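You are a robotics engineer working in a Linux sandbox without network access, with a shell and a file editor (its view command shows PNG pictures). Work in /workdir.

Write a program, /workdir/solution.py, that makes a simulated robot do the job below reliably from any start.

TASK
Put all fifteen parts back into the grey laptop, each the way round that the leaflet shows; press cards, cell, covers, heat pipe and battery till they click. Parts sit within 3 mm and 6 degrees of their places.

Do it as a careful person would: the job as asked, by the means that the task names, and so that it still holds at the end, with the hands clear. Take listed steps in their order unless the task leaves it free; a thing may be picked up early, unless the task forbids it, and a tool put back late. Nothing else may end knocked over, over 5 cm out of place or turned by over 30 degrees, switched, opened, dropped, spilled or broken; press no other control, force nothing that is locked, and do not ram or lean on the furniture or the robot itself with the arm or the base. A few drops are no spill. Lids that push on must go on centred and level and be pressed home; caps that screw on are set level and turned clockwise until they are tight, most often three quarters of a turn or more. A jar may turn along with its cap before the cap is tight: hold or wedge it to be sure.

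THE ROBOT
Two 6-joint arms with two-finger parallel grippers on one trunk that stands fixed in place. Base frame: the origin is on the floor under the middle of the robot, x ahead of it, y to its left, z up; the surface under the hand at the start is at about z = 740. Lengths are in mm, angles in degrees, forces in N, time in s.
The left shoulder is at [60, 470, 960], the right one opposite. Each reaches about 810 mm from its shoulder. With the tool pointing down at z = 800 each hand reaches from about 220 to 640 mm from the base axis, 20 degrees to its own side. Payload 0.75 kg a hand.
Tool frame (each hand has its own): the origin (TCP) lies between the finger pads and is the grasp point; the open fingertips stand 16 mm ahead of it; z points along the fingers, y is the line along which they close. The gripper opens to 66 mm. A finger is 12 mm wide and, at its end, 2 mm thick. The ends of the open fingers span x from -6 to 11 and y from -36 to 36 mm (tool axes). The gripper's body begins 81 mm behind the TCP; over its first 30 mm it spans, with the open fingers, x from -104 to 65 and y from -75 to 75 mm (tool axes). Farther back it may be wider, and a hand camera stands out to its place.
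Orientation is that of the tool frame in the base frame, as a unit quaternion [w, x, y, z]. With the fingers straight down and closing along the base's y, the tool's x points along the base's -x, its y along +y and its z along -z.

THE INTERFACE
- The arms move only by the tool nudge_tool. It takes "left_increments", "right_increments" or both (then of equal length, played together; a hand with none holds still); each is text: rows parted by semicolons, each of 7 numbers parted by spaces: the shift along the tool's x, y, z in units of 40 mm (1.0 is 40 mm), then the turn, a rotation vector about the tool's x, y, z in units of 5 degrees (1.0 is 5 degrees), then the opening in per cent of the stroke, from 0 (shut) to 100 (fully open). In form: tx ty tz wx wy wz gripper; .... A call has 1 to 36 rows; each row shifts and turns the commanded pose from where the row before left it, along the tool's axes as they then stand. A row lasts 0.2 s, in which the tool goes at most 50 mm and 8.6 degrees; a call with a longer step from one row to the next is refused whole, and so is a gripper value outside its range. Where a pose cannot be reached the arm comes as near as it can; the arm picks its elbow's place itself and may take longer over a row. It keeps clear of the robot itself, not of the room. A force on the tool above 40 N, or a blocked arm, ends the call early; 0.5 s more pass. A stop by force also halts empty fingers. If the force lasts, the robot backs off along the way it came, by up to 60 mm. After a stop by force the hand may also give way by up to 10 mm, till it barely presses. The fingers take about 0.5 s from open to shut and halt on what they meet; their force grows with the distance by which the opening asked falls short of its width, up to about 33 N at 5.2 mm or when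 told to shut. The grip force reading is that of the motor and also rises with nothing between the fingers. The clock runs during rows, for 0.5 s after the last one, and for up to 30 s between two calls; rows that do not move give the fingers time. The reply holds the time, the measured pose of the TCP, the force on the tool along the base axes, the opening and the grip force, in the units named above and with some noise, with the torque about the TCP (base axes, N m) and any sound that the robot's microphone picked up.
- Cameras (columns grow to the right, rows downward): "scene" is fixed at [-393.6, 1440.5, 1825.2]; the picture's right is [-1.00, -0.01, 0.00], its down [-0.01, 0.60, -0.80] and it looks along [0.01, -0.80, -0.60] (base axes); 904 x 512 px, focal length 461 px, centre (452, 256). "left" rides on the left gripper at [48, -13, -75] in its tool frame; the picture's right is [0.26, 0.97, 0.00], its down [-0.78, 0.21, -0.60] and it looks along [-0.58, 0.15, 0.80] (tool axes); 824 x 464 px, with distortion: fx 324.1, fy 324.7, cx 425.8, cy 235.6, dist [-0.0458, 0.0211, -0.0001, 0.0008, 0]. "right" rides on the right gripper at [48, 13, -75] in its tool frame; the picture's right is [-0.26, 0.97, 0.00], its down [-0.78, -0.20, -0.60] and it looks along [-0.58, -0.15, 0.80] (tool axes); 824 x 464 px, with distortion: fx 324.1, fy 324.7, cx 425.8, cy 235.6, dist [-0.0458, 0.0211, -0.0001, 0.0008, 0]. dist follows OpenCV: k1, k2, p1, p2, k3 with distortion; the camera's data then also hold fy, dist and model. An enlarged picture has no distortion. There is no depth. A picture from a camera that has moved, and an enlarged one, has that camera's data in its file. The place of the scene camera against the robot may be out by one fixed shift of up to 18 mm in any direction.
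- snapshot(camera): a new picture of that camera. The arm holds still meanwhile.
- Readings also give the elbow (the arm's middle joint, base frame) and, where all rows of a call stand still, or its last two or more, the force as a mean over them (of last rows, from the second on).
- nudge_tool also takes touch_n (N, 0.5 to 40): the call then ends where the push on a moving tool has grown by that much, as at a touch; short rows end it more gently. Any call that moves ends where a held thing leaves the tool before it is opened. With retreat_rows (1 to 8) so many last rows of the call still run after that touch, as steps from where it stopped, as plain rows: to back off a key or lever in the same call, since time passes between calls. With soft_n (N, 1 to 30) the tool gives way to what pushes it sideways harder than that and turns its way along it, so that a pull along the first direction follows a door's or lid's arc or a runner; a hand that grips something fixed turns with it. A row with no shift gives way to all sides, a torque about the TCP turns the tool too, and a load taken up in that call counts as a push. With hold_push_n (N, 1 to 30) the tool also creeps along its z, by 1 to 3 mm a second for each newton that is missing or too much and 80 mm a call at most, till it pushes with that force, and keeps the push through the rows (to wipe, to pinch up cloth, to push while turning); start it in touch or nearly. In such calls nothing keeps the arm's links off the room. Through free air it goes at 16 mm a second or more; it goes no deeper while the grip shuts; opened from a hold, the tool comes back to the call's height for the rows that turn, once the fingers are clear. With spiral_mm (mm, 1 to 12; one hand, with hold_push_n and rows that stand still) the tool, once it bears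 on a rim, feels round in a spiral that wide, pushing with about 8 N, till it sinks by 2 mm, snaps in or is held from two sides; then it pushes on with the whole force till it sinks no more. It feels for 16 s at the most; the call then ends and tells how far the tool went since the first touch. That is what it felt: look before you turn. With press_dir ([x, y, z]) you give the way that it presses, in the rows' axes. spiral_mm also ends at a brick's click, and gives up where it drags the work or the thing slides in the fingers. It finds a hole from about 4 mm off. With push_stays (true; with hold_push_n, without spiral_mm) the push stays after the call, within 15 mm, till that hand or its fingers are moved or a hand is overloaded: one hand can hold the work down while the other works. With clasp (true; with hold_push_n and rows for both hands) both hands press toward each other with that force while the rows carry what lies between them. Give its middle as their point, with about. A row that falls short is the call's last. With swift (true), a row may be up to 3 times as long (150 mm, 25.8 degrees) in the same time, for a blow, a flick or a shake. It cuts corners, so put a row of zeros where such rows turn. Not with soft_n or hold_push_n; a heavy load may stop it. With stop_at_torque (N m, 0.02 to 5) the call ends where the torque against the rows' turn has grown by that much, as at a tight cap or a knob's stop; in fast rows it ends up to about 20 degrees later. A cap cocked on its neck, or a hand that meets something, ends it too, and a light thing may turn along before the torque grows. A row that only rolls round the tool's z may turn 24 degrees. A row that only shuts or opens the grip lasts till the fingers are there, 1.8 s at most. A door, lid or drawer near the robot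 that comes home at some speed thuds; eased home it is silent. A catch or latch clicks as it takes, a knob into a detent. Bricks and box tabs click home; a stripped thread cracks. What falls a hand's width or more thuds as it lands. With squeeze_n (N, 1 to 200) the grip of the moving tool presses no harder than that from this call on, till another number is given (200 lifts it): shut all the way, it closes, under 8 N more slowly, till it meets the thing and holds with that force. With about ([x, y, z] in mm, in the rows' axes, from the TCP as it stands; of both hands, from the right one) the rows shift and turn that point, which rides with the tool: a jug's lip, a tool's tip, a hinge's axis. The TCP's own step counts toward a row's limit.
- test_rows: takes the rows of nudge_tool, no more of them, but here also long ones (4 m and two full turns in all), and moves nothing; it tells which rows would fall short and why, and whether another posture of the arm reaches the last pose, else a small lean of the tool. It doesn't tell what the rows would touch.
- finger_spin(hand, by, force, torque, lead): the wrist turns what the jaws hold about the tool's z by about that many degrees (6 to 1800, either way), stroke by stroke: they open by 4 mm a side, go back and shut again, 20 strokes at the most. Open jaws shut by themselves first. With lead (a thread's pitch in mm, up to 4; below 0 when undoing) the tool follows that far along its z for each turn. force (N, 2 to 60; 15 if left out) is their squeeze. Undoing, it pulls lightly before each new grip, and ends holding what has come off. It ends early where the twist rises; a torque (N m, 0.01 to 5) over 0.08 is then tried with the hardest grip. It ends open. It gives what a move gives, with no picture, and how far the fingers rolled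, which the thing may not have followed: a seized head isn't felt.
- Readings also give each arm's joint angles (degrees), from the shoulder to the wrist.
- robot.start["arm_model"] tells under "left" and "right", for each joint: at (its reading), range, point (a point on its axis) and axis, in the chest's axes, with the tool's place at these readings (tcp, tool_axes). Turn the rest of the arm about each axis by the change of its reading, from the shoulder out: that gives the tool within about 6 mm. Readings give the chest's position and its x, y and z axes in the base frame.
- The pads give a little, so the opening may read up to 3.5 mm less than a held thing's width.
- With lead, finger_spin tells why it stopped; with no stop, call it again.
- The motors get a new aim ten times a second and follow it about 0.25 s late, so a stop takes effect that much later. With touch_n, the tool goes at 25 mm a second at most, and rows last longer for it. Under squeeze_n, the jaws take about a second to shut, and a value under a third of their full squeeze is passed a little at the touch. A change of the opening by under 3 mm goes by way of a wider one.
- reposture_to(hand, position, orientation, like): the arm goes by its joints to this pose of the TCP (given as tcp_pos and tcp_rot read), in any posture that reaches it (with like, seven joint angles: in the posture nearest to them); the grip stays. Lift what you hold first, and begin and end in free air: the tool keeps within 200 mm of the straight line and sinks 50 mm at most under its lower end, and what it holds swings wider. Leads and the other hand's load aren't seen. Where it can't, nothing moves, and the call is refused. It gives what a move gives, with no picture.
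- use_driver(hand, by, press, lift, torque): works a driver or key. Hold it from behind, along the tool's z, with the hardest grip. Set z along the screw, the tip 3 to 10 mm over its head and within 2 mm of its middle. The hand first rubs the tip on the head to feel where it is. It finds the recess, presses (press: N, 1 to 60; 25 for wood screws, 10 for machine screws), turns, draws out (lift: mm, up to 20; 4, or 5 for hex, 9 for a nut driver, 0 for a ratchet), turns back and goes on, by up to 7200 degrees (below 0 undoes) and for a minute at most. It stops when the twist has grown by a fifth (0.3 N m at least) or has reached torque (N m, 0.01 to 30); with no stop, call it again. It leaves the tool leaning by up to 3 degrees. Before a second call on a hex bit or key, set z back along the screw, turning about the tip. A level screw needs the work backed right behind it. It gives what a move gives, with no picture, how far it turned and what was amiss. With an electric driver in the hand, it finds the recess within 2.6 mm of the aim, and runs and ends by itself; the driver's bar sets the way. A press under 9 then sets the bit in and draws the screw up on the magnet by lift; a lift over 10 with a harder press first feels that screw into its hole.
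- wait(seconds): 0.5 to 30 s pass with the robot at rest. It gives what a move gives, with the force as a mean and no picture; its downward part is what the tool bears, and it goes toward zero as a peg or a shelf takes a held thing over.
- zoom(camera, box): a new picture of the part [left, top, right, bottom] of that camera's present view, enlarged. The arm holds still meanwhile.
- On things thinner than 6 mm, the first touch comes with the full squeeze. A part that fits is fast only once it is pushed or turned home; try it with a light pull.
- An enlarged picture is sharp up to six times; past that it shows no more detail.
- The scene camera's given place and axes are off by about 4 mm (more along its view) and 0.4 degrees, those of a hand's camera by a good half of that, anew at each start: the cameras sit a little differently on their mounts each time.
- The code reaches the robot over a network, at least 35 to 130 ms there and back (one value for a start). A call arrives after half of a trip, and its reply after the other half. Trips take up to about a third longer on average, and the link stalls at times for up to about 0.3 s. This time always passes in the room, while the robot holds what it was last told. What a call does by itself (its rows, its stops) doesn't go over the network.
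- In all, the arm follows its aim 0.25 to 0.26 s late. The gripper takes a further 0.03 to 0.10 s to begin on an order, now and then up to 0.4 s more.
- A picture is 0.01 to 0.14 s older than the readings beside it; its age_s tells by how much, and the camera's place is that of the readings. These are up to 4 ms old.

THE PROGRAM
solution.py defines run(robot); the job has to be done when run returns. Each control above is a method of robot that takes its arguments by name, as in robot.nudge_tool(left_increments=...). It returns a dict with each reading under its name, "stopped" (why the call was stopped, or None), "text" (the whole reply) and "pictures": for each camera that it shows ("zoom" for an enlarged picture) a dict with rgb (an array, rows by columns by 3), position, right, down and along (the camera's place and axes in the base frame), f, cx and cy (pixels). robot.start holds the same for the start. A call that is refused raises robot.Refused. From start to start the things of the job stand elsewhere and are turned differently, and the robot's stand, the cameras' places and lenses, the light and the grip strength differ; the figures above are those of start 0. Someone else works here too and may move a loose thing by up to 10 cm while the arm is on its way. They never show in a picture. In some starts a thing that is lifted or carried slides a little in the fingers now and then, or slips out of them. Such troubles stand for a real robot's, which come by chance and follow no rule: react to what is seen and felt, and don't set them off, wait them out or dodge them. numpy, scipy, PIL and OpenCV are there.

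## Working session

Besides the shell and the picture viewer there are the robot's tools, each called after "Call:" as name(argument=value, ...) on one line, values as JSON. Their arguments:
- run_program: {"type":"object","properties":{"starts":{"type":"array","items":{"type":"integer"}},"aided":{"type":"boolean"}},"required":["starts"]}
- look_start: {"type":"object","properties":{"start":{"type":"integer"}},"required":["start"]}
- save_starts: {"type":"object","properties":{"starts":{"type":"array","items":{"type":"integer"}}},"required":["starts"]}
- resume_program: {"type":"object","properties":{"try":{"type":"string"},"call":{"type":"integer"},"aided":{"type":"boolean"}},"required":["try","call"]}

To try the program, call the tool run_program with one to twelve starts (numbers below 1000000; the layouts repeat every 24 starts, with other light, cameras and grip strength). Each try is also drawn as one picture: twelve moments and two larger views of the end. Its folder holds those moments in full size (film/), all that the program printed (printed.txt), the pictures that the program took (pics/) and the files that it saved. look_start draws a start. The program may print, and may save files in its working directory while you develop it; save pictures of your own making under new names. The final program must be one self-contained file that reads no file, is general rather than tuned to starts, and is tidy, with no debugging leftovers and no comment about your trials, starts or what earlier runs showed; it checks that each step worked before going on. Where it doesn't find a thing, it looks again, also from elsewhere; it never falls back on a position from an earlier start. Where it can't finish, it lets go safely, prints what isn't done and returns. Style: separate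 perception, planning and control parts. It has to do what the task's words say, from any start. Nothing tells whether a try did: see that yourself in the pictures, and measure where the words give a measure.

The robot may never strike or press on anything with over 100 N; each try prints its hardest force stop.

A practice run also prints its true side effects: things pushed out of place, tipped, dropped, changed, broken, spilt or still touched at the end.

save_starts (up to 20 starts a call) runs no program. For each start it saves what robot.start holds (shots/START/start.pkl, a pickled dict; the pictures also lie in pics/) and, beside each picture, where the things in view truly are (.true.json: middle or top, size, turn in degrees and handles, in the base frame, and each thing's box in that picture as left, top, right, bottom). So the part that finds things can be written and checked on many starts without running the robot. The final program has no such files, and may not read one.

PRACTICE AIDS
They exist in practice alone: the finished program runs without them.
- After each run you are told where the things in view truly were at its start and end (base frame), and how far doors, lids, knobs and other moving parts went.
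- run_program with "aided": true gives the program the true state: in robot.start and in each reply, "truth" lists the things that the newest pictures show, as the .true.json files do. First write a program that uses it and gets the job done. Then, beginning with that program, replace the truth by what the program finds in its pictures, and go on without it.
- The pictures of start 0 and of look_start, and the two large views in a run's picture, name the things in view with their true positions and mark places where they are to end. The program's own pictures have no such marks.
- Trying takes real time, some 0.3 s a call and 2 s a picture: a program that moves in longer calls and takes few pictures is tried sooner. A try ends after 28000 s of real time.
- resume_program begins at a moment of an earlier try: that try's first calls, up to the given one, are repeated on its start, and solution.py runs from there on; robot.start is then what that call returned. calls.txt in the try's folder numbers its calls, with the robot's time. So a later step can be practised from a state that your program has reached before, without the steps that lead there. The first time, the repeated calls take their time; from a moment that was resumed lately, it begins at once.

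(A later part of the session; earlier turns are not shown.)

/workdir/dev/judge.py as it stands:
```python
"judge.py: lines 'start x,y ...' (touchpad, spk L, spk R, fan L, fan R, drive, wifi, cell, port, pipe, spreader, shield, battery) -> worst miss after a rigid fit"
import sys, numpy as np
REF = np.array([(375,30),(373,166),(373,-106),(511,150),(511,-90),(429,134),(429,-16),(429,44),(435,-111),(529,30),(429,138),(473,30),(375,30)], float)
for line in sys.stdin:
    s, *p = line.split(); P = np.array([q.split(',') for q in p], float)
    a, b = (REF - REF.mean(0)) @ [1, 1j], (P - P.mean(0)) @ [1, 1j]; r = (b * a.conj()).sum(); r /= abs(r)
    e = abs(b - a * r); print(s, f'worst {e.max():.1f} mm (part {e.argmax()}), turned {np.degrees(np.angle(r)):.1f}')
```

Call:
run_program(starts=[166,167,168,169,170,171,173,174,175,176,177,184])

```text
start 166: the program ran to its end; ended at 816 s after 551 calls; force stops 0; side effects: none; picture: runs/035_start166/film.png
truly, at the start (base frame, mm): laptop touchpad middle [365.0, 360.0, 754.0], turned -90.0 degrees; laptop speaker middle [590.0, 272.0, 745.0], turned 1.0 degrees; cooling fan middle [365.0, 240.0, 749.0], turned -86.0 degrees; cooling fan middle [679.0, -373.0, 744.0], turned 172.0 degrees; green memory module middle [357.0, -304.0, 754.0], turned -85.0 degrees; green memory module middle [363.0, -408.0, 754.0], turned -89.0 degrees; black drive card middle [445.0, 363.0, 754.0], turned -88.0 degrees; white wireless card middle [512.0, 225.0, 754.0], turned -90.0 degrees; clock cell middle [512.0, 290.0, 754.0], turned -90.0 degrees; red port board middle [517.0, -347.0, 756.0], turned -84.0 degrees; copper heat pipe middle [256.0, -58.0, 754.0], turned -88.0 degrees; blue heat spreader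 middle [445.0, 250.0, 754.0], turned -92.0 degrees; perforated shield middle [253.0, -438.0, 749.0], turned 64.0 degrees; slim battery middle [230.0, 296.0, 748.0], turned -96.0 degrees; pipe rest middle [262.0, -58.0, 747.0], turned -88.0 degrees; grey laptop middle [448.0, -20.0, 750.0], turned -90.0 degrees
truly, at the end (base frame, mm): laptop touchpad middle [375.0, -20.0, 751.0], turned -90.0 degrees; laptop speaker middle [373.0, 116.0, 754.0], turned 90.0 degrees; laptop speaker middle [373.0, -156.0, 754.0], turned 90.0 degrees; cooling fan middle [511.0, 100.0, 753.0], turned -90.0 degrees; cooling fan middle [511.0, -140.0, 753.0], turned -90.0 degrees; black drive card middle [429.0, 84.0, 755.0], turned -90.0 degrees; white wireless card middle [429.0, -66.0, 755.0], turned -90.0 degrees; clock cell middle [429.0, -6.0, 755.0], turned 52.0 degrees; red port board middle [435.0, -161.0, 758.0], turned -90.0 degrees; copper heat pipe middle [529.0, -20.0, 755.0], turned -90.0 degrees; blue heat spreader middle [429.0, 88.0, 760.0], turned -90.0 degrees; perforated shield middle [473.0, -20.0, 755.0], turned -90.0 degrees; slim battery middle [375.0, -20.0, 759.0], turned -90.0 degrees; narrow parts board middle [392.0, -354.0, 746.0], turned -87.0 degrees; folded blue t-shirt middle [425.0, 793.0, 769.0], turned -89.0 degrees; wide parts board middle [400.0, 305.0, 746.0], turned -90.0 degrees
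fan: the fan is not where it should be
fan: stopped in row 18 (right hand): the held thing left the tool; the commanded pose is now the measured one
battery: row 2 (row 2: the arm would meet the robot's body; short by 7.0 mm and 0.0 degrees)
all fifteen parts are fitted

start 167: the program ran to its end; ended at 845 s after 600 calls; force stops 0; side effects: none; picture: runs/035_start167/film.png
truly, at the start (base frame, mm): laptop touchpad middle [469.0, 406.0, 754.0], turned -89.0 degrees; laptop speaker middle [764.0, 440.0, 745.0], turned -12.0 degrees; laptop speaker middle [350.0, -207.0, 750.0], turned 94.0 degrees; cooling fan middle [432.0, 281.0, 749.0], turned -93.0 degrees; cooling fan middle [753.0, -311.0, 744.0], turned -29.0 degrees; green memory module middle [459.0, -224.0, 754.0], turned -86.0 degrees; green memory module middle [462.0, -328.0, 754.0], turned -90.0 degrees; black drive card middle [549.0, 410.0, 754.0], turned -87.0 degrees; white wireless card middle [618.0, 272.0, 754.0], turned -89.0 degrees; clock cell middle [617.0, 337.0, 754.0], turned -89.0 degrees; red port board middle [617.0, -271.0, 756.0], turned -85.0 degrees; copper heat pipe middle [366.0, 33.0, 754.0], turned -89.0 degrees; blue heat spreader middle [550.0, 297.0, 754.0], turned -91.0 degrees; perforated shield middle [363.0, -354.0, 749.0], turned -42.0 degrees; slim battery middle [336.0, 394.0, 749.0], turned -85.0 degrees; pipe rest middle [372.0, 33.0, 747.0], turned -89.0 degrees
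truly, at the end (base frame, mm): laptop touchpad middle [452.0, 54.0, 751.0], turned -90.0 degrees; laptop speaker middle [450.0, 190.0, 754.0], turned -90.0 degrees; laptop speaker middle [450.0, -82.0, 754.0], turned -90.0 degrees; cooling fan middle [589.0, 174.0, 753.0], turned -90.0 degrees; cooling fan middle [588.0, -67.0, 753.0], turned -90.0 degrees; green memory module middle [550.0, 93.0, 755.0], turned -90.0 degrees; black drive card middle [506.0, 158.0, 755.0], turned -91.0 degrees; white wireless card middle [506.0, 8.0, 755.0], turned -90.0 degrees; clock cell middle [506.0, 68.0, 755.0], turned -101.0 degrees; red port board middle [511.0, -87.0, 758.0], turned -90.0 degrees; copper heat pipe middle [606.0, 53.0, 755.0], turned -90.0 degrees; blue heat spreader middle [506.0, 162.0, 760.0], turned -91.0 degrees; perforated shield middle [550.0, 54.0, 755.0], turned -90.0 degrees; slim battery middle [452.0, 54.0, 759.0], turned -90.0 degrees; wide parts board middle [505.0, 351.0, 746.0], turned -89.0 degrees; narrow parts board middle [492.0, -275.0, 746.0], turned -88.0 degrees
all fifteen parts are fitted

start 168: the program ran to its end; ended at 648 s after 482 calls; force stops 0; side effects: none; picture: runs/035_start168/film.png
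truly, at the start (base frame, mm): laptop touchpad middle [382.0, 434.0, 754.0], turned -91.0 degrees; laptop speaker middle [296.0, 396.0, 750.0], turned 62.0 degrees; laptop speaker middle [657.0, -291.0, 745.0], turned -160.0 degrees; cooling fan middle [700.0, 305.0, 744.0], turned 60.0 degrees; cooling fan middle [536.0, -216.0, 749.0], turned -114.0 degrees; green memory module middle [373.0, -243.0, 754.0], turned -85.0 degrees; green memory module middle [378.0, -347.0, 754.0], turned -89.0 degrees; black drive card middle [462.0, 435.0, 754.0], turned -89.0 degrees; white wireless card middle [527.0, 296.0, 754.0], turned -91.0 degrees; clock cell middle [528.0, 361.0, 754.0], turned -91.0 degrees; red port board middle [533.0, -288.0, 756.0], turned -84.0 degrees; copper heat pipe middle [266.0, -1.0, 754.0], turned -86.0 degrees; blue heat spreader middle [460.0, 322.0, 754.0], turned -93.0 degrees; perforated shield middle [268.0, -264.0, 749.0], turned 80.0 degrees; slim battery middle [306.0, 293.0, 749.0], turned 164.0 degrees; pipe rest middle [272.0, -1.0, 747.0], turned -86.0 degrees
truly, at the end (base frame, mm): laptop touchpad middle [375.0, 30.0, 751.0], turned -90.0 degrees; laptop speaker middle [373.0, 166.0, 754.0], turned 90.0 degrees; laptop speaker middle [373.0, -106.0, 754.0], turned 90.0 degrees; cooling fan middle [511.0, 150.0, 753.0], turned -91.0 degrees; cooling fan middle [511.0, -90.0, 753.0], turned -90.0 degrees; black drive card middle [429.0, 134.0, 755.0], turned -90.0 degrees; white wireless card middle [429.0, -16.0, 755.0], turned -90.0 degrees; clock cell middle [429.0, 44.0, 755.0], turned -18.0 degrees; red port board middle [435.0, -111.0, 758.0], turned -91.0 degrees; copper heat pipe middle [529.0, 30.0, 755.0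], turned -90.0 degrees; blue heat spreader middle [429.0, 138.0, 760.0], turned -90.0 degrees; perforated shield middle [473.0, 30.0, 755.0], turned -90.0 degrees; slim battery middle [375.0, 30.0, 759.0], turned -90.0 degrees; wide parts board middle [416.0, 378.0, 746.0], turned -91.0 degrees; narrow parts board middle [408.0, -294.0, 746.0], turned -87.0 degrees; touchpad bracket middle [365.0, -830.0, 756.0], turned -92.0 degrees
all fifteen parts are fitted

start 169: the program ran to its end; ended at 755 s after 521 calls; force stops 0; side effects: none; picture: runs/035_start169/film.png
truly, at the start (base frame, mm): laptop touchpad middle [415.0, 360.0, 754.0], turned -90.0 degrees; laptop speaker middle [490.0, 493.0, 745.0], turned 114.0 degrees; laptop speaker middle [507.0, -519.0, 745.0], turned -114.0 degrees; cooling fan middle [698.0, 292.0, 744.0], turned -64.0 degrees; cooling fan middle [606.0, -257.0, 749.0], turned 176.0 degrees; green memory module middle [426.0, -272.0, 754.0], turned -89.0 degrees; green memory module middle [424.0, -376.0, 754.0], turned -93.0 degrees; black drive card middle [495.0, 363.0, 754.0], turned -88.0 degrees; white wireless card middle [562.0, 225.0, 754.0], turned -90.0 degrees; clock cell middle [562.0, 290.0, 754.0], turned -90.0 degrees; red port board middle [582.0, -328.0, 756.0], turned -88.0 degrees; copper heat pipe middle [311.0, -5.0, 754.0], turned -91.0 degrees; blue heat spreader middle [495.0, 250.0, 754.0], turned -92.0 degrees; perforated shield middle [299.0, -367.0, 749.0], turned 72.0 degrees; slim battery middle [343.0, 212.0, 749.0], turned -9.0 degrees; wide parts board middle [450.0, 305.0, 746.0], turned -90.0 degrees
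truly, at the end (base frame, mm): laptop touchpad middle [425.0, -20.0, 751.0], turned -90.0 degrees; laptop speaker middle [422.0, 116.0, 754.0], turned 90.0 degrees; laptop speaker middle [423.0, -156.0, 754.0], turned 90.0 degrees; cooling fan middle [560.0, 100.0, 753.0], turned -90.0 degrees; cooling fan middle [561.0, -140.0, 753.0], turned -90.0 degrees; black drive card middle [479.0, 84.0, 755.0], turned -90.0 degrees; white wireless card middle [479.0, -66.0, 755.0], turned -89.0 degrees; clock cell middle [479.0, -6.0, 755.0], turned 158.0 degrees; red port board middle [485.0, -161.0, 758.0], turned -90.0 degrees; copper heat pipe middle [579.0, -20.0, 755.0], turned -91.0 degrees; blue heat spreader middle [479.0, 88.0, 760.0], turned -90.0 degrees; perforated shield middle [523.0, -20.0, 755.0], turned -90.0 degrees; slim battery middle [425.0, -20.0, 759.0], turned -90.0 degrees; folded blue t-shirt middle [475.0, 793.0, 769.0], turned -89.0 degrees; narrow parts board middle [457.0, -325.0, 746.0], turned -91.0 degrees; folded grey t-shirt middle [471.0, 783.0, 749.0], turned -91.0 degrees
all fifteen parts are fitted

start 170: the program ran to its end; ended at 905 s after 604 calls; force stops 0; side effects: none; picture: runs/035_start170/film.png
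truly, at the start (base frame, mm): laptop touchpad middle [457.0, 340.0, 754.0], turned -91.0 degrees; laptop speaker middle [702.0, 227.0, 745.0], turned -92.0 degrees; laptop speaker middle [511.0, -511.0, 748.0], turned -98.0 degrees; cooling fan middle [432.0, 239.0, 749.0], turned -166.0 degrees; cooling fan middle [672.0, -315.0, 749.0], turned -47.0 degrees; green memory module middle [477.0, -342.0, 754.0], turned -86.0 degrees; green memory module middle [479.0, -446.0, 754.0], turned -90.0 degrees; black drive card middle [537.0, 341.0, 754.0], turned -89.0 degrees; white wireless card middle [600.0, 202.0, 754.0], turned -91.0 degrees; clock cell middle [602.0, 267.0, 754.0], turned -91.0 degrees; red port board middle [635.0, -390.0, 756.0], turned -85.0 degrees; copper heat pipe middle [357.0, -25.0, 754.0], turned -98.0 degrees; blue heat spreader middle [534.0, 228.0, 754.0], turned -93.0 degrees; perforated shield middle [387.0, -489.0, 749.0], turned -114.0 degrees; slim battery middle [339.0, 302.0, 749.0], turned 77.0 degrees; pipe rest middle [363.0, -26.0, 747.0], turned -98.0 degrees
truly, at the end (base frame, mm): laptop touchpad middle [451.0, -59.0, 751.0], turned -91.0 degrees; laptop speaker middle [451.0, 78.0, 754.0], turned -90.0 degrees; laptop speaker middle [448.0, -195.0, 754.0], turned -90.0 degrees; cooling fan middle [589.0, 61.0, 753.0], turned -91.0 degrees; cooling fan middle [586.0, -180.0, 753.0], turned -90.0 degrees; black drive card middle [507.0, 45.0, 755.0], turned -91.0 degrees; white wireless card middle [505.0, -105.0, 755.0], turned -91.0 degrees; clock cell middle [506.0, -45.0, 755.0], turned -99.0 degrees; red port board middle [510.0, -200.0, 758.0], turned -90.0 degrees; copper heat pipe middle [606.0, -60.0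, 755.0], turned -91.0 degrees; blue heat spreader middle [507.0, 49.0, 760.0], turned -91.0 degrees; perforated shield middle [550.0, -59.0, 755.0], turned 89.0 degrees; slim battery middle [452.0, -58.0, 759.0], turned -91.0 degrees; narrow parts board middle [510.0, -393.0, 746.0], turned -88.0 degrees; folded blue t-shirt middle [525.0, 743.0, 769.0], turned -89.0 degrees; folded grey t-shirt middle [521.0, 733.0, 749.0], turned -91.0 degrees
battery: stopped in row 7 (left hand): the held thing left the tool; the commanded pose is now the measured one
all fifteen parts are fitted

start 171: the program ran to its end; ended at 728 s after 524 calls; force stops 0; side effects: none; picture: runs/035_start171/film.png
truly, at the start (base frame, mm): laptop touchpad middle [415.0, 360.0, 754.0], turned -90.0 degrees; laptop speaker middle [497.0, 477.0, 745.0], turned 63.0 degrees; laptop speaker middle [672.0, -364.0, 745.0], turned 13.0 degrees; cooling fan middle [675.0, 238.0, 744.0], turned -108.0 degrees; cooling fan middle [640.0, -267.0, 747.0], turned 75.0 degrees; green memory module middle [417.0, -263.0, 754.0], turned -88.0 degrees; green memory module middle [417.0, -367.0, 754.0], turned -92.0 degrees; black drive card middle [495.0, 363.0, 754.0], turned -88.0 degrees; white wireless card middle [562.0, 225.0, 754.0], turned -90.0 degrees; clock cell middle [562.0, 290.0, 754.0], turned -90.0 degrees; red port board middle [574.0, -315.0, 756.0], turned -87.0 degrees; copper heat pipe middle [309.0, -13.0, 754.0], turned -98.0 degrees; blue heat spreader middle [495.0, 250.0, 754.0], turned -92.0 degrees; perforated shield middle [344.0, -315.0, 749.0], turned -89.0 degrees; slim battery middle [296.0, 347.0, 749.0], turned -103.0 degrees; pipe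 rest middle [315.0, -14.0, 747.0], turned -98.0 degrees
truly, at the end (base frame, mm): laptop touchpad middle [425.0, -20.0, 751.0], turned -90.0 degrees; laptop speaker middle [423.0, 116.0, 754.0], turned 90.0 degrees; laptop speaker middle [423.0, -156.0, 754.0], turned 90.0 degrees; cooling fan middle [561.0, 100.0, 753.0], turned -90.0 degrees; cooling fan middle [561.0, -140.0, 753.0], turned -90.0 degrees; black drive card middle [479.0, 84.0, 755.0], turned -90.0 degrees; white wireless card middle [479.0, -66.0, 755.0], turned -90.0 degrees; clock cell middle [479.0, -6.0, 755.0], turned -106.0 degrees; red port board middle [485.0, -161.0, 758.0], turned -90.0 degrees; copper heat pipe middle [579.0, -20.0, 755.0], turned -90.0 degrees; blue heat spreader middle [479.0, 88.0, 760.0], turned -90.0 degrees; perforated shield middle [523.0, -20.0, 755.0], turned 90.0 degrees; slim battery middle [425.0, -20.0, 759.0], turned -90.0 degrees; folded blue t-shirt middle [475.0, 793.0, 769.0], turned -89.0 degrees; narrow parts board middle [449.0, -315.0, 746.0], turned -90.0 degrees; folded grey t-shirt middle [471.0, 783.0, 749.0], turned -91.0 degrees
all fifteen parts are fitted

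start 173: the program ran to its end; ended at 892 s after 591 calls; force stops 0; side effects: none; picture: runs/035_start173/film.png
truly, at the start (base frame, mm): laptop touchpad middle [473.0, 364.0, 754.0], turned -90.0 degrees; laptop speaker middle [754.0, 303.0, 745.0], turned -106.0 degrees; laptop speaker middle [558.0, -441.0, 750.0], turned -28.0 degrees; cooling fan middle [472.0, 244.0, 749.0], turned -86.0 degrees; cooling fan middle [584.0, -355.0, 749.0], turned 19.0 degrees; green memory module middle [505.0, -281.0, 754.0], turned -92.0 degrees; green memory module middle [498.0, -385.0, 754.0], turned -96.0 degrees; black drive card middle [553.0, 367.0, 754.0], turned -88.0 degrees; white wireless card middle [619.0, 229.0, 754.0], turned -90.0 degrees; clock cell middle [620.0, 294.0, 754.0], turned -90.0 degrees; red port board middle [658.0, -345.0, 756.0], turned -91.0 degrees; copper heat pipe middle [354.0, 29.0, 754.0], turned -90.0 degrees; blue heat spreader middle [553.0, 254.0, 754.0], turned -92.0 degrees; perforated shield middle [418.0, -362.0, 749.0], turned -101.0 degrees; slim battery middle [378.0, 365.0, 749.0], turned -95.0 degrees; wide parts board middle [508.0, 309.0, 746.0], turned -90.0 degrees
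truly, at the end (base frame, mm): laptop touchpad middle [451.0, -46.0, 751.0], turned -90.0 degrees; laptop speaker middle [450.0, 90.0, 754.0], turned -90.0 degrees; laptop speaker middle [450.0, -183.0, 754.0], turned -90.0 degrees; cooling fan middle [587.0, 75.0, 753.0], turned -90.0 degrees; cooling fan middle [588.0, -166.0, 753.0], turned -90.0 degrees; black drive card middle [505.0, 58.0, 755.0], turned -90.0 degrees; white wireless card middle [506.0, -92.0, 755.0], turned -89.0 degrees; clock cell middle [506.0, -32.0, 755.0], turned 140.0 degrees; red port board middle [513.0, -187.0, 758.0], turned -89.0 degrees; copper heat pipe middle [606.0, -45.0, 755.0], turned -90.0 degrees; blue heat spreader middle [505.0, 62.0, 760.0], turned -90.0 degrees; perforated shield middle [550.0, -46.0, 755.0], turned -90.0 degrees; slim battery middle [452.0, -46.0, 759.0], turned -90.0 degrees; folded blue t-shirt middle [525.0, 793.0, 769.0], turned -89.0 degrees; narrow parts board middle [533.0, -335.0, 746.0], turned -94.0 degrees; wide parts board middle [508.0, 309.0, 746.0], turned -90.0 degrees
all fifteen parts are fitted

start 174: the program ran to its end; ended at 799 s after 579 calls; force stops 0; side effects: none; picture: runs/035_start174/film.png
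truly, at the start (base frame, mm): laptop touchpad middle [362.0, 455.0, 754.0], turned -90.0 degrees; laptop speaker middle [628.0, 299.0, 745.0], turned -130.0 degrees; laptop speaker middle [588.0, -140.0, 745.0], turned -41.0 degrees; cooling fan middle [379.0, 299.0, 749.0], turned 101.0 degrees; cooling fan middle [483.0, -179.0, 749.0], turned 105.0 degrees; green memory module middle [344.0, -230.0, 754.0], turned -86.0 degrees; green memory module middle [348.0, -334.0, 754.0], turned -90.0 degrees; black drive card middle [442.0, 457.0, 754.0], turned -88.0 degrees; white wireless card middle [508.0, 319.0, 754.0], turned -90.0 degrees; clock cell middle [509.0, 384.0, 754.0], turned -90.0 degrees; red port board middle [503.0, -275.0, 756.0], turned -85.0 degrees; copper heat pipe middle [263.0, 45.0, 754.0], turned -91.0 degrees; blue heat spreader middle [441.0, 344.0, 754.0], turned -92.0 degrees; perforated shield middle [369.0, -429.0, 747.0], turned -16.0 degrees; slim battery middle [255.0, 354.0, 749.0], turned 96.0 degrees; pipe rest middle [269.0, 45.0, 747.0], turned -91.0 degrees
truly, at the end (base frame, mm): laptop touchpad middle [375.0, 80.0, 751.0], turned -90.0 degrees; laptop speaker middle [373.0, 215.0, 754.0], turned 90.0 degrees; laptop speaker middle [373.0, -57.0, 754.0], turned -90.0 degrees; cooling fan middle [511.0, 200.0, 753.0], turned -90.0 degrees; cooling fan middle [511.0, -40.0, 753.0], turned -90.0 degrees; black drive card middle [429.0, 184.0, 755.0], turned -90.0 degrees; white wireless card middle [429.0, 34.0, 755.0], turned -90.0 degrees; clock cell middle [429.0, 94.0, 755.0], turned -27.0 degrees; red port board middle [435.0, -61.0, 758.0], turned -90.0 degrees; copper heat pipe middle [529.0, 80.0, 755.0],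 turned -90.0 degrees; blue heat spreader middle [429.0, 188.0, 760.0], turned -90.0 degrees; perforated shield middle [473.0, 80.0, 755.0], turned -90.0 degrees; slim battery middle [375.0, 80.0, 759.0], turned -90.0 degrees; wide parts board middle [397.0, 399.0, 746.0], turned -90.0 degrees; touchpad bracket middle [365.0, -780.0, 756.0], turned -92.0 degrees; green touchpad middle [455.0, -780.0, 754.0], turned -87.0 degrees
heat pipe: stopped in row 13 (left hand): the held thing left the tool; the commanded pose is now the measured one
all fifteen parts are fitted

start 175: the program ran to its end; ended at 767 s after 522 calls; force stops 0; side effects: none; picture: runs/035_start175/film.png
truly, at the start (base frame, mm): laptop touchpad middle [404.0, 529.0, 754.0], turned -95.0 degrees; laptop speaker middle [613.0, 540.0, 749.0], turned 107.0 degrees; laptop speaker middle [473.0, -200.0, 750.0], turned -176.0 degrees; cooling fan middle [596.0, 355.0, 748.0], turned -130.0 degrees; cooling fan middle [415.0, -342.0, 744.0], turned 75.0 degrees; green memory module middle [368.0, -133.0, 754.0], turned -88.0 degrees; green memory module middle [368.0, -237.0, 754.0], turned -92.0 degrees; black drive card middle [484.0, 525.0, 754.0], turned -93.0 degrees; white wireless card middle [538.0, 381.0, 754.0], turned -95.0 degrees; clock cell middle [544.0, 446.0, 754.0], turned -95.0 degrees; red port board middle [525.0, -185.0, 756.0], turned -87.0 degrees; copper heat pipe middle [267.0, 139.0, 754.0], turned -97.0 degrees; blue heat spreader middle [473.0, 412.0, 754.0], turned -97.0 degrees; perforated shield middle [273.0, -155.0, 749.0], turned -64.0 degrees; slim battery middle [314.0, 482.0, 749.0], turned -95.0 degrees; pipe rest middle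 [273.0, 138.0, 747.0], turned -97.0 degrees
truly, at the end (base frame, mm): laptop touchpad middle [375.0, 130.0, 751.0], turned -90.0 degrees; laptop speaker middle [372.0, 266.0, 754.0], turned -90.0 degrees; laptop speaker middle [374.0, -6.0, 754.0], turned 90.0 degrees; cooling fan middle [511.0, 250.0, 753.0], turned -90.0 degrees; cooling fan middle [511.0, 10.0, 753.0], turned -90.0 degrees; black drive card middle [429.0, 234.0, 755.0], turned -90.0 degrees; white wireless card middle [429.0, 84.0, 755.0], turned -91.0 degrees; clock cell middle [429.0, 144.0, 755.0], turned 73.0 degrees; red port board middle [435.0, -11.0, 758.0], turned -90.0 degrees; copper heat pipe middle [529.0, 130.0, 755.0], turned -90.0 degrees; blue heat spreader middle [429.0, 238.0, 760.0], turned 90.0 degrees; perforated shield middle [473.0, 130.0, 755.0], turned -90.0 degrees; slim battery middle [375.0, 130.0, 759.0], turned -90.0 degrees; wide parts board middle [434.0, 471.0, 746.0], turned -95.0 degrees; touchpad bracket middle [365.0, -730.0, 756.0], turned -92.0 degrees; green touchpad middle [455.0, -730.0, 754.0], turned -87.0 degrees
all fifteen parts are fitted

start 176: the program ran to its end; ended at 708 s after 486 calls; force stops 0; side effects: none; picture: runs/035_start176/film.png
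truly, at the start (base frame, mm): laptop touchpad middle [436.0, 409.0, 754.0], turned -88.0 degrees; laptop speaker middle [686.0, 184.0, 745.0], turned -88.0 degrees; laptop speaker middle [401.0, -494.0, 745.0], turned -73.0 degrees; cooling fan middle [312.0, 217.0, 748.0], turned 106.0 degrees; cooling fan middle [475.0, -248.0, 749.0], turned 88.0 degrees; green memory module middle [417.0, -287.0, 754.0], turned -89.0 degrees; green memory module middle [415.0, -391.0, 754.0], turned -93.0 degrees; black drive card middle [516.0, 415.0, 754.0], turned -86.0 degrees; white wireless card middle [588.0, 280.0, 754.0], turned -88.0 degrees; clock cell middle [585.0, 345.0, 754.0], turned -88.0 degrees; red port board middle [573.0, -341.0, 756.0], turned -88.0 degrees; copper heat pipe middle [312.0, -64.0, 754.0], turned -84.0 degrees; blue heat spreader middle [520.0, 303.0, 754.0], turned -90.0 degrees; perforated shield middle [306.0, -311.0, 749.0], turned -114.0 degrees; slim battery middle [330.0, 429.0, 749.0], turned 79.0 degrees; pipe rest middle [318.0, -63.0, 747.0], turned -84.0 degrees
truly, at the end (base frame, mm): laptop touchpad middle [425.0, -20.0, 751.0], turned -90.0 degrees; laptop speaker middle [423.0, -157.0, 754.0], turned -90.0 degrees; cooling fan middle [561.0, 100.0, 753.0], turned -90.0 degrees; cooling fan middle [561.0, -141.0, 753.0], turned -90.0 degrees; black drive card middle [479.0, 84.0, 755.0], turned -90.0 degrees; white wireless card middle [479.0, -66.0, 755.0], turned -89.0 degrees; clock cell middle [479.0, -6.0, 755.0], turned -94.0 degrees; red port board middle [485.0, -161.0, 758.0], turned -90.0 degrees; copper heat pipe middle [579.0, -20.0, 755.0], turned -90.0 degrees; blue heat spreader middle [479.0, 88.0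, 760.0], turned -90.0 degrees; perforated shield middle [523.0, -20.0, 755.0], turned 90.0 degrees; slim battery middle [425.0, -20.0, 759.0], turned -90.0 degrees; wide parts board middle [473.0, 356.0, 746.0], turned -88.0 degrees; narrow parts board middle [448.0, -339.0, 746.0], turned -91.0 degrees; folded blue t-shirt middle [475.0, 793.0, 769.0], turned -89.0 degrees; folded grey t-shirt middle [471.0, 783.0, 749.0], turned -91.0 degrees
all fifteen parts are fitted

start 177: the program ran to its end; ended at 771 s after 564 calls; force stops 0; side effects: none; picture: runs/035_start177/film.png
truly, at the start (base frame, mm): laptop touchpad middle [396.0, 358.0, 754.0], turned -91.0 degrees; laptop speaker middle [656.0, 218.0, 745.0], turned -112.0 degrees; laptop speaker middle [673.0, -429.0, 748.0], turned -113.0 degrees; cooling fan middle [539.0, 362.0, 749.0], turned 143.0 degrees; cooling fan middle [521.0, -419.0, 749.0], turned -73.0 degrees; green memory module middle [470.0, -303.0, 754.0], turned -96.0 degrees; green memory module middle [455.0, -406.0, 754.0], turned -100.0 degrees; black drive card middle [476.0, 360.0, 754.0], turned -89.0 degrees; clock cell middle [542.0, 286.0, 754.0], turned -91.0 degrees; red port board middle [617.0, -377.0, 756.0], turned -95.0 degrees; copper heat pipe middle [302.0, 0.0, 754.0], turned -85.0 degrees; blue heat spreader middle [474.0, 247.0, 754.0], turned -93.0 degrees; perforated shield middle [330.0, -422.0, 747.0], turned -77.0 degrees; slim battery middle [310.0, 304.0, 749.0], turned -91.0 degrees; pipe rest middle [307.0, 0.0, 747.0], turned -85.0 degrees; wide parts board middle [430.0, 302.0, 746.0], turned -91.0 degrees
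truly, at the end (base frame, mm): laptop touchpad middle [425.0, -20.0, 751.0], turned -90.0 degrees; laptop speaker middle [422.0, 116.0, 754.0], turned -90.0 degrees; laptop speaker middle [423.0, -156.0, 754.0], turned 90.0 degrees; cooling fan middle [560.0, 100.0, 753.0], turned -90.0 degrees; cooling fan middle [561.0, -140.0, 753.0], turned -90.0 degrees; black drive card middle [479.0, 84.0, 755.0], turned -90.0 degrees; white wireless card middle [479.0, -66.0, 755.0], turned -91.0 degrees; clock cell middle [479.0, -6.0, 755.0], turned 156.0 degrees; red port board middle [485.0, -161.0, 758.0], turned -89.0 degrees; copper heat pipe middle [579.0, -20.0, 755.0], turned -91.0 degrees; blue heat spreader middle [479.0, 88.0, 760.0], turned -91.0 degrees; perforated shield middle [523.0, -20.0, 755.0], turned -90.0 degrees; slim battery middle [425.0, -20.0, 759.0], turned -90.0 degrees; narrow parts board middle [494.0, -359.0, 746.0], turned -98.0 degrees; folded blue t-shirt middle [475.0, 793.0, 769.0], turned -89.0 degrees; wide parts board middle [430.0, 302.0, 746.0], turned -91.0 degrees
all fifteen parts are fitted

start 184: the program ran to its end; ended at 688 s after 518 calls; force stops 0; side effects: none; picture: runs/035_start184/film.png
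truly, at the start (base frame, mm): laptop touchpad middle [358.0, 402.0, 754.0], turned -88.0 degrees; laptop speaker middle [282.0, 515.0, 745.0], turned -57.0 degrees; laptop speaker middle [213.0, -217.0, 748.0], turned 158.0 degrees; cooling fan middle [696.0, 237.0, 744.0], turned 52.0 degrees; cooling fan middle [610.0, -224.0, 744.0], turned 169.0 degrees; green memory module middle [355.0, -242.0, 754.0], turned -88.0 degrees; green memory module middle [355.0, -346.0, 754.0], turned -92.0 degrees; black drive card middle [438.0, 408.0, 754.0], turned -86.0 degrees; white wireless card middle [510.0, 273.0, 754.0], turned -88.0 degrees; clock cell middle [507.0, 338.0, 754.0], turned -88.0 degrees; red port board middle [512.0, -295.0, 756.0], turned -87.0 degrees; copper heat pipe middle [255.0, 41.0, 754.0], turned -84.0 degrees; blue heat spreader middle [442.0, 295.0, 754.0], turned -90.0 degrees; perforated shield middle [264.0, -390.0, 749.0], turned -82.0 degrees; slim battery middle [275.0, 344.0, 749.0], turned -88.0 degrees; pipe rest middle [261.0, 42.0, 747.0], turned -84.0 degrees
truly, at the end (base frame, mm): laptop touchpad middle [375.0, 30.0, 751.0], turned -90.0 degrees; laptop speaker middle [373.0, 166.0, 754.0], turned 90.0 degrees; laptop speaker middle [373.0, -105.0, 754.0], turned 90.0 degrees; cooling fan middle [511.0, 151.0, 753.0], turned -90.0 degrees; cooling fan middle [511.0, -90.0, 753.0], turned -90.0 degrees; black drive card middle [429.0, 134.0, 755.0], turned -90.0 degrees; white wireless card middle [429.0, -16.0, 755.0], turned -90.0 degrees; clock cell middle [429.0, 44.0, 755.0], turned 4.0 degrees; red port board middle [435.0, -111.0, 758.0], turned -90.0 degrees; copper heat pipe middle [529.0, 30.0, 755.0],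 turned -90.0 degrees; blue heat spreader middle [429.0, 138.0, 760.0], turned -90.0 degrees; perforated shield middle [473.0, 30.0, 755.0], turned -90.0 degrees; slim battery middle [375.0, 30.0, 759.0], turned -90.0 degrees; wide parts board middle [395.0, 348.0, 746.0], turned -88.0 degrees; narrow parts board middle [387.0, -294.0, 746.0], turned -90.0 degrees; folded blue t-shirt middle [425.0, 843.0, 769.0], turned -89.0 degrees
all fifteen parts are fitted
```

```bash
cd /workdir; export OMP_NUM_THREADS=1; python dev/judge.py <<'E'
166 375,-20 373,116 373,-156 511,100 511,-140 429,84 429,-66 429,-6 435,-161 529,-20 429,88 473,-20 375,-20
167 452,54 450,190 450,-82 589,174 588,-67 506,158 506,8 506,68 511,-87 606,53 506,162 550,54 452,54
168 375,30 373,166 373,-106 511,150 511,-90 429,134 429,-16 429,44 435,-111 529,30 429,138 473,30 375,30
169 425,-20 422,116 423,-156 560,100 561,-140 479,84 479,-66 479,-6 485,-161 579,-20 479,88 523,-20 425,-20
170 451,-59 451,78 448,-195 589,61 586,-180 507,45 505,-105 506,-45 510,-200 606,-60 507,49 550,-59 452,-58
171 425,-20 423,116 423,-156 561,100 561,-140 479,84 479,-66 479,-6 485,-161 579,-20 479,88 523,-20 425,-20
173 451,-46 450,90 450,-183 587,75 588,-166 505,58 506,-92 506,-32 513,-187 606,-45 505,62 550,-46 452,-46
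174 375,80 373,215 373,-57 511,200 511,-40 429,184 429,34 429,94 435,-61 529,80 429,188 473,80 375,80
175 375,130 372,266 374,-6 511,250 511,10 429,234 429,84 429,144 435,-11 529,130 429,238 473,130 375,130
177 425,-20 422,116 423,-156 560,100 561,-140 479,84 479,-66 479,-6 485,-161 579,-20 479,88 523,-20 425,-20
184 375,30 373,166 373,-105 511,151 511,-90 429,134 429,-16 429,44 435,-111 529,30 429,138 473,30 375,30
E
python dev/hidden.py 035 166:473,-20 167:550,54 168:473,30 169:523,-20 170:550,-59 171:523,-20 173:550,-46 174:473,80 175:473,130 176:523,-20 177:523,-20 184:473,30; ls runs/035_start176/film
```

```text
166 worst 0.0 mm (part 8), turned -0.0
167 worst 0.8 mm (part 3), turned -0.2
168 worst 0.0 mm (part 8), turned -0.0
169 worst 0.7 mm (part 3), turned 0.1
170 worst 0.9 mm (part 0), turned -0.6
171 worst 0.0 mm (part 8), turned -0.0
173 worst 0.9 mm (part 2), turned 0.3
174 worst 0.8 mm (part 2), turned 0.0
175 worst 0.8 mm (part 1), turned 0.1
177 worst 0.7 mm (part 3), turned 0.1
184 worst 0.9 mm (part 2), turned 0.0
00_0s.png
01_24s.png
02_52s.png
03_109s.png
04_140s.png
05_178s.png
06_241s.png
07_308s.png
08_387s.png
09_479s.png
10_592s.png
11_708s.png
```

View /tmp/a.png

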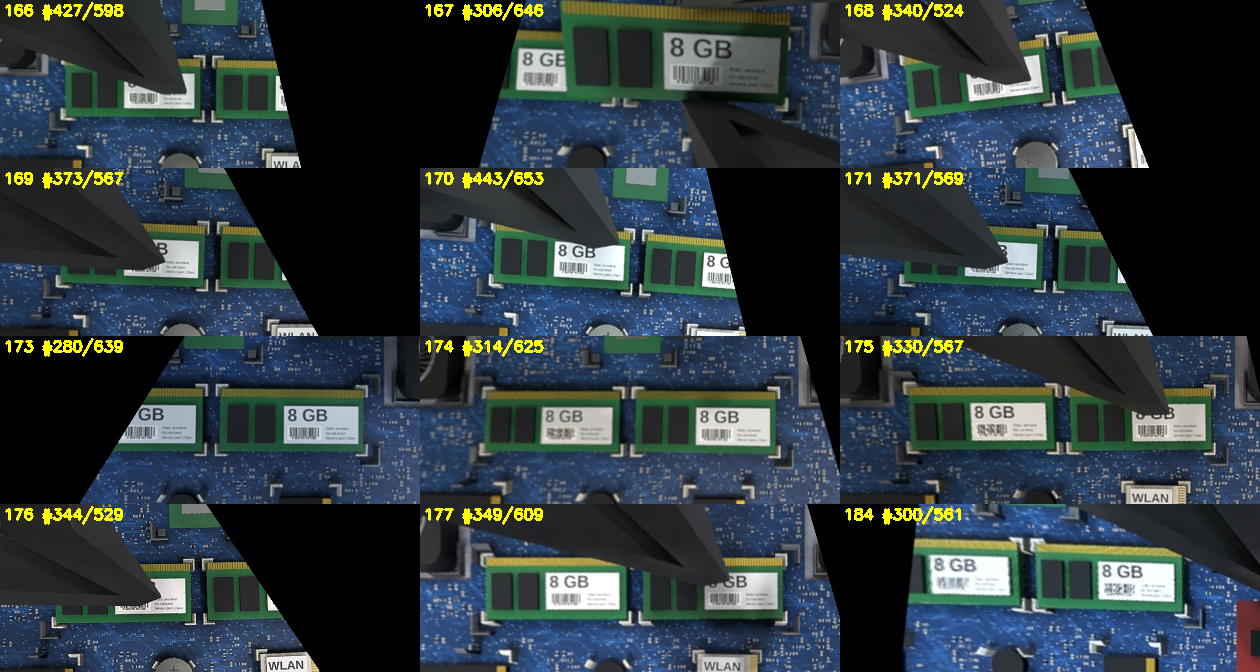

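View /workdir/runs/035_start176/film.png

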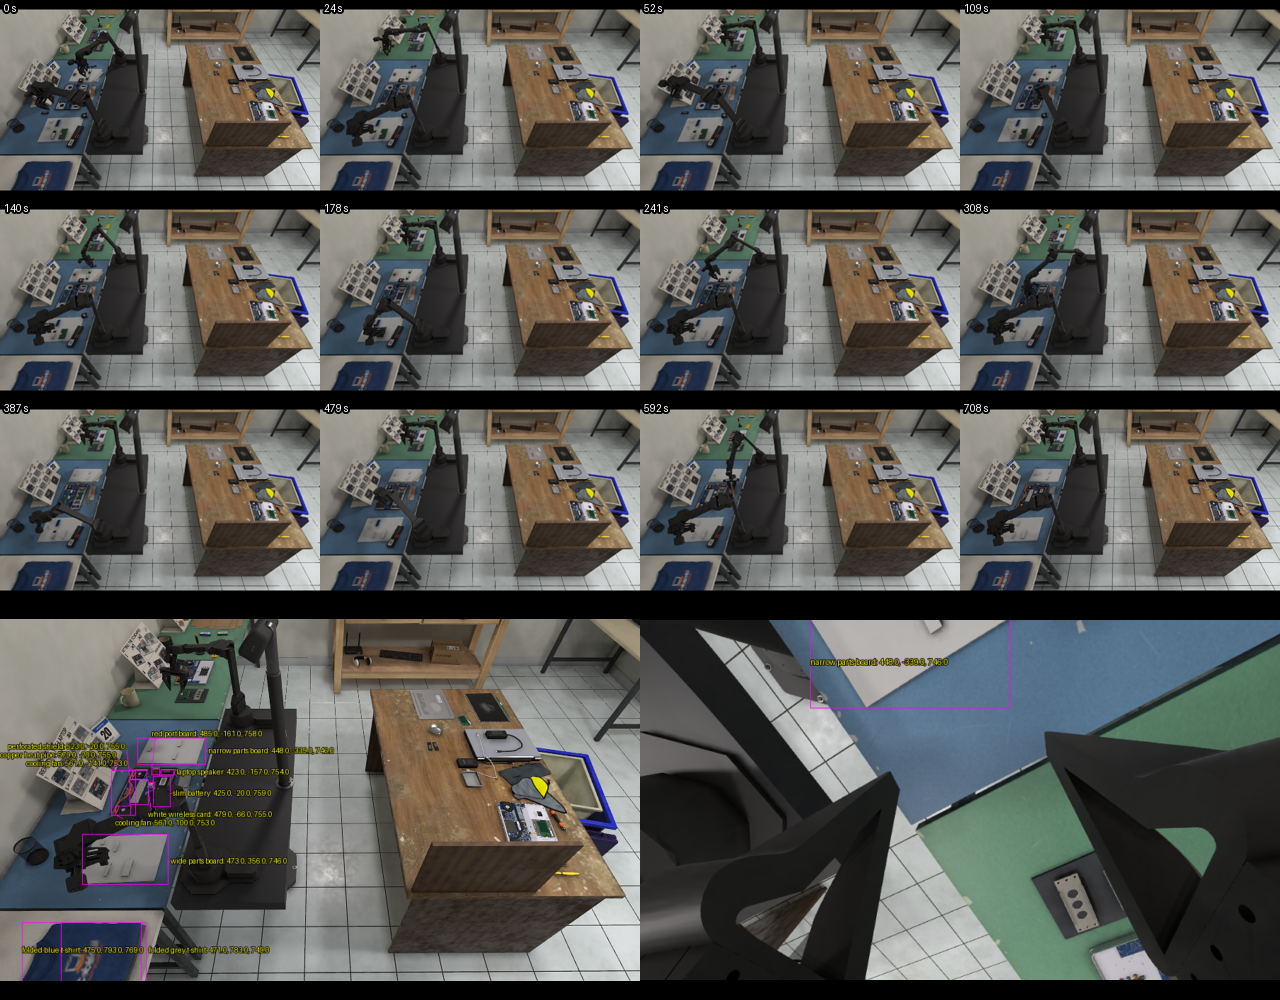

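```bash
cd /workdir; export OMP_NUM_THREADS=1; python dev/at.py 035_start167 550 15 755 60 315 520 4; cp /tmp/a.png /tmp/b.png; python dev/at.py 035_start168 473 50 755 70 270 420 4; cp /tmp/a.png /tmp/c.png; python dev/at.py 035_start176 423 116 755 50 500 9999 4; python -c "
import cv2,numpy as np
cv2.imwrite('/tmp/a.png',np.vstack([cv2.imread(f'/tmp/{k}.png') for k in 'bca']))"
```

```text
[316, 323, 362, 364, 372, 375, 387, 485, 492, 504, 506, 513]
[293, 295, 298, 302, 316, 318, 326, 329, 340, 401, 403, 413, 420]
[515, 524, 526]
```

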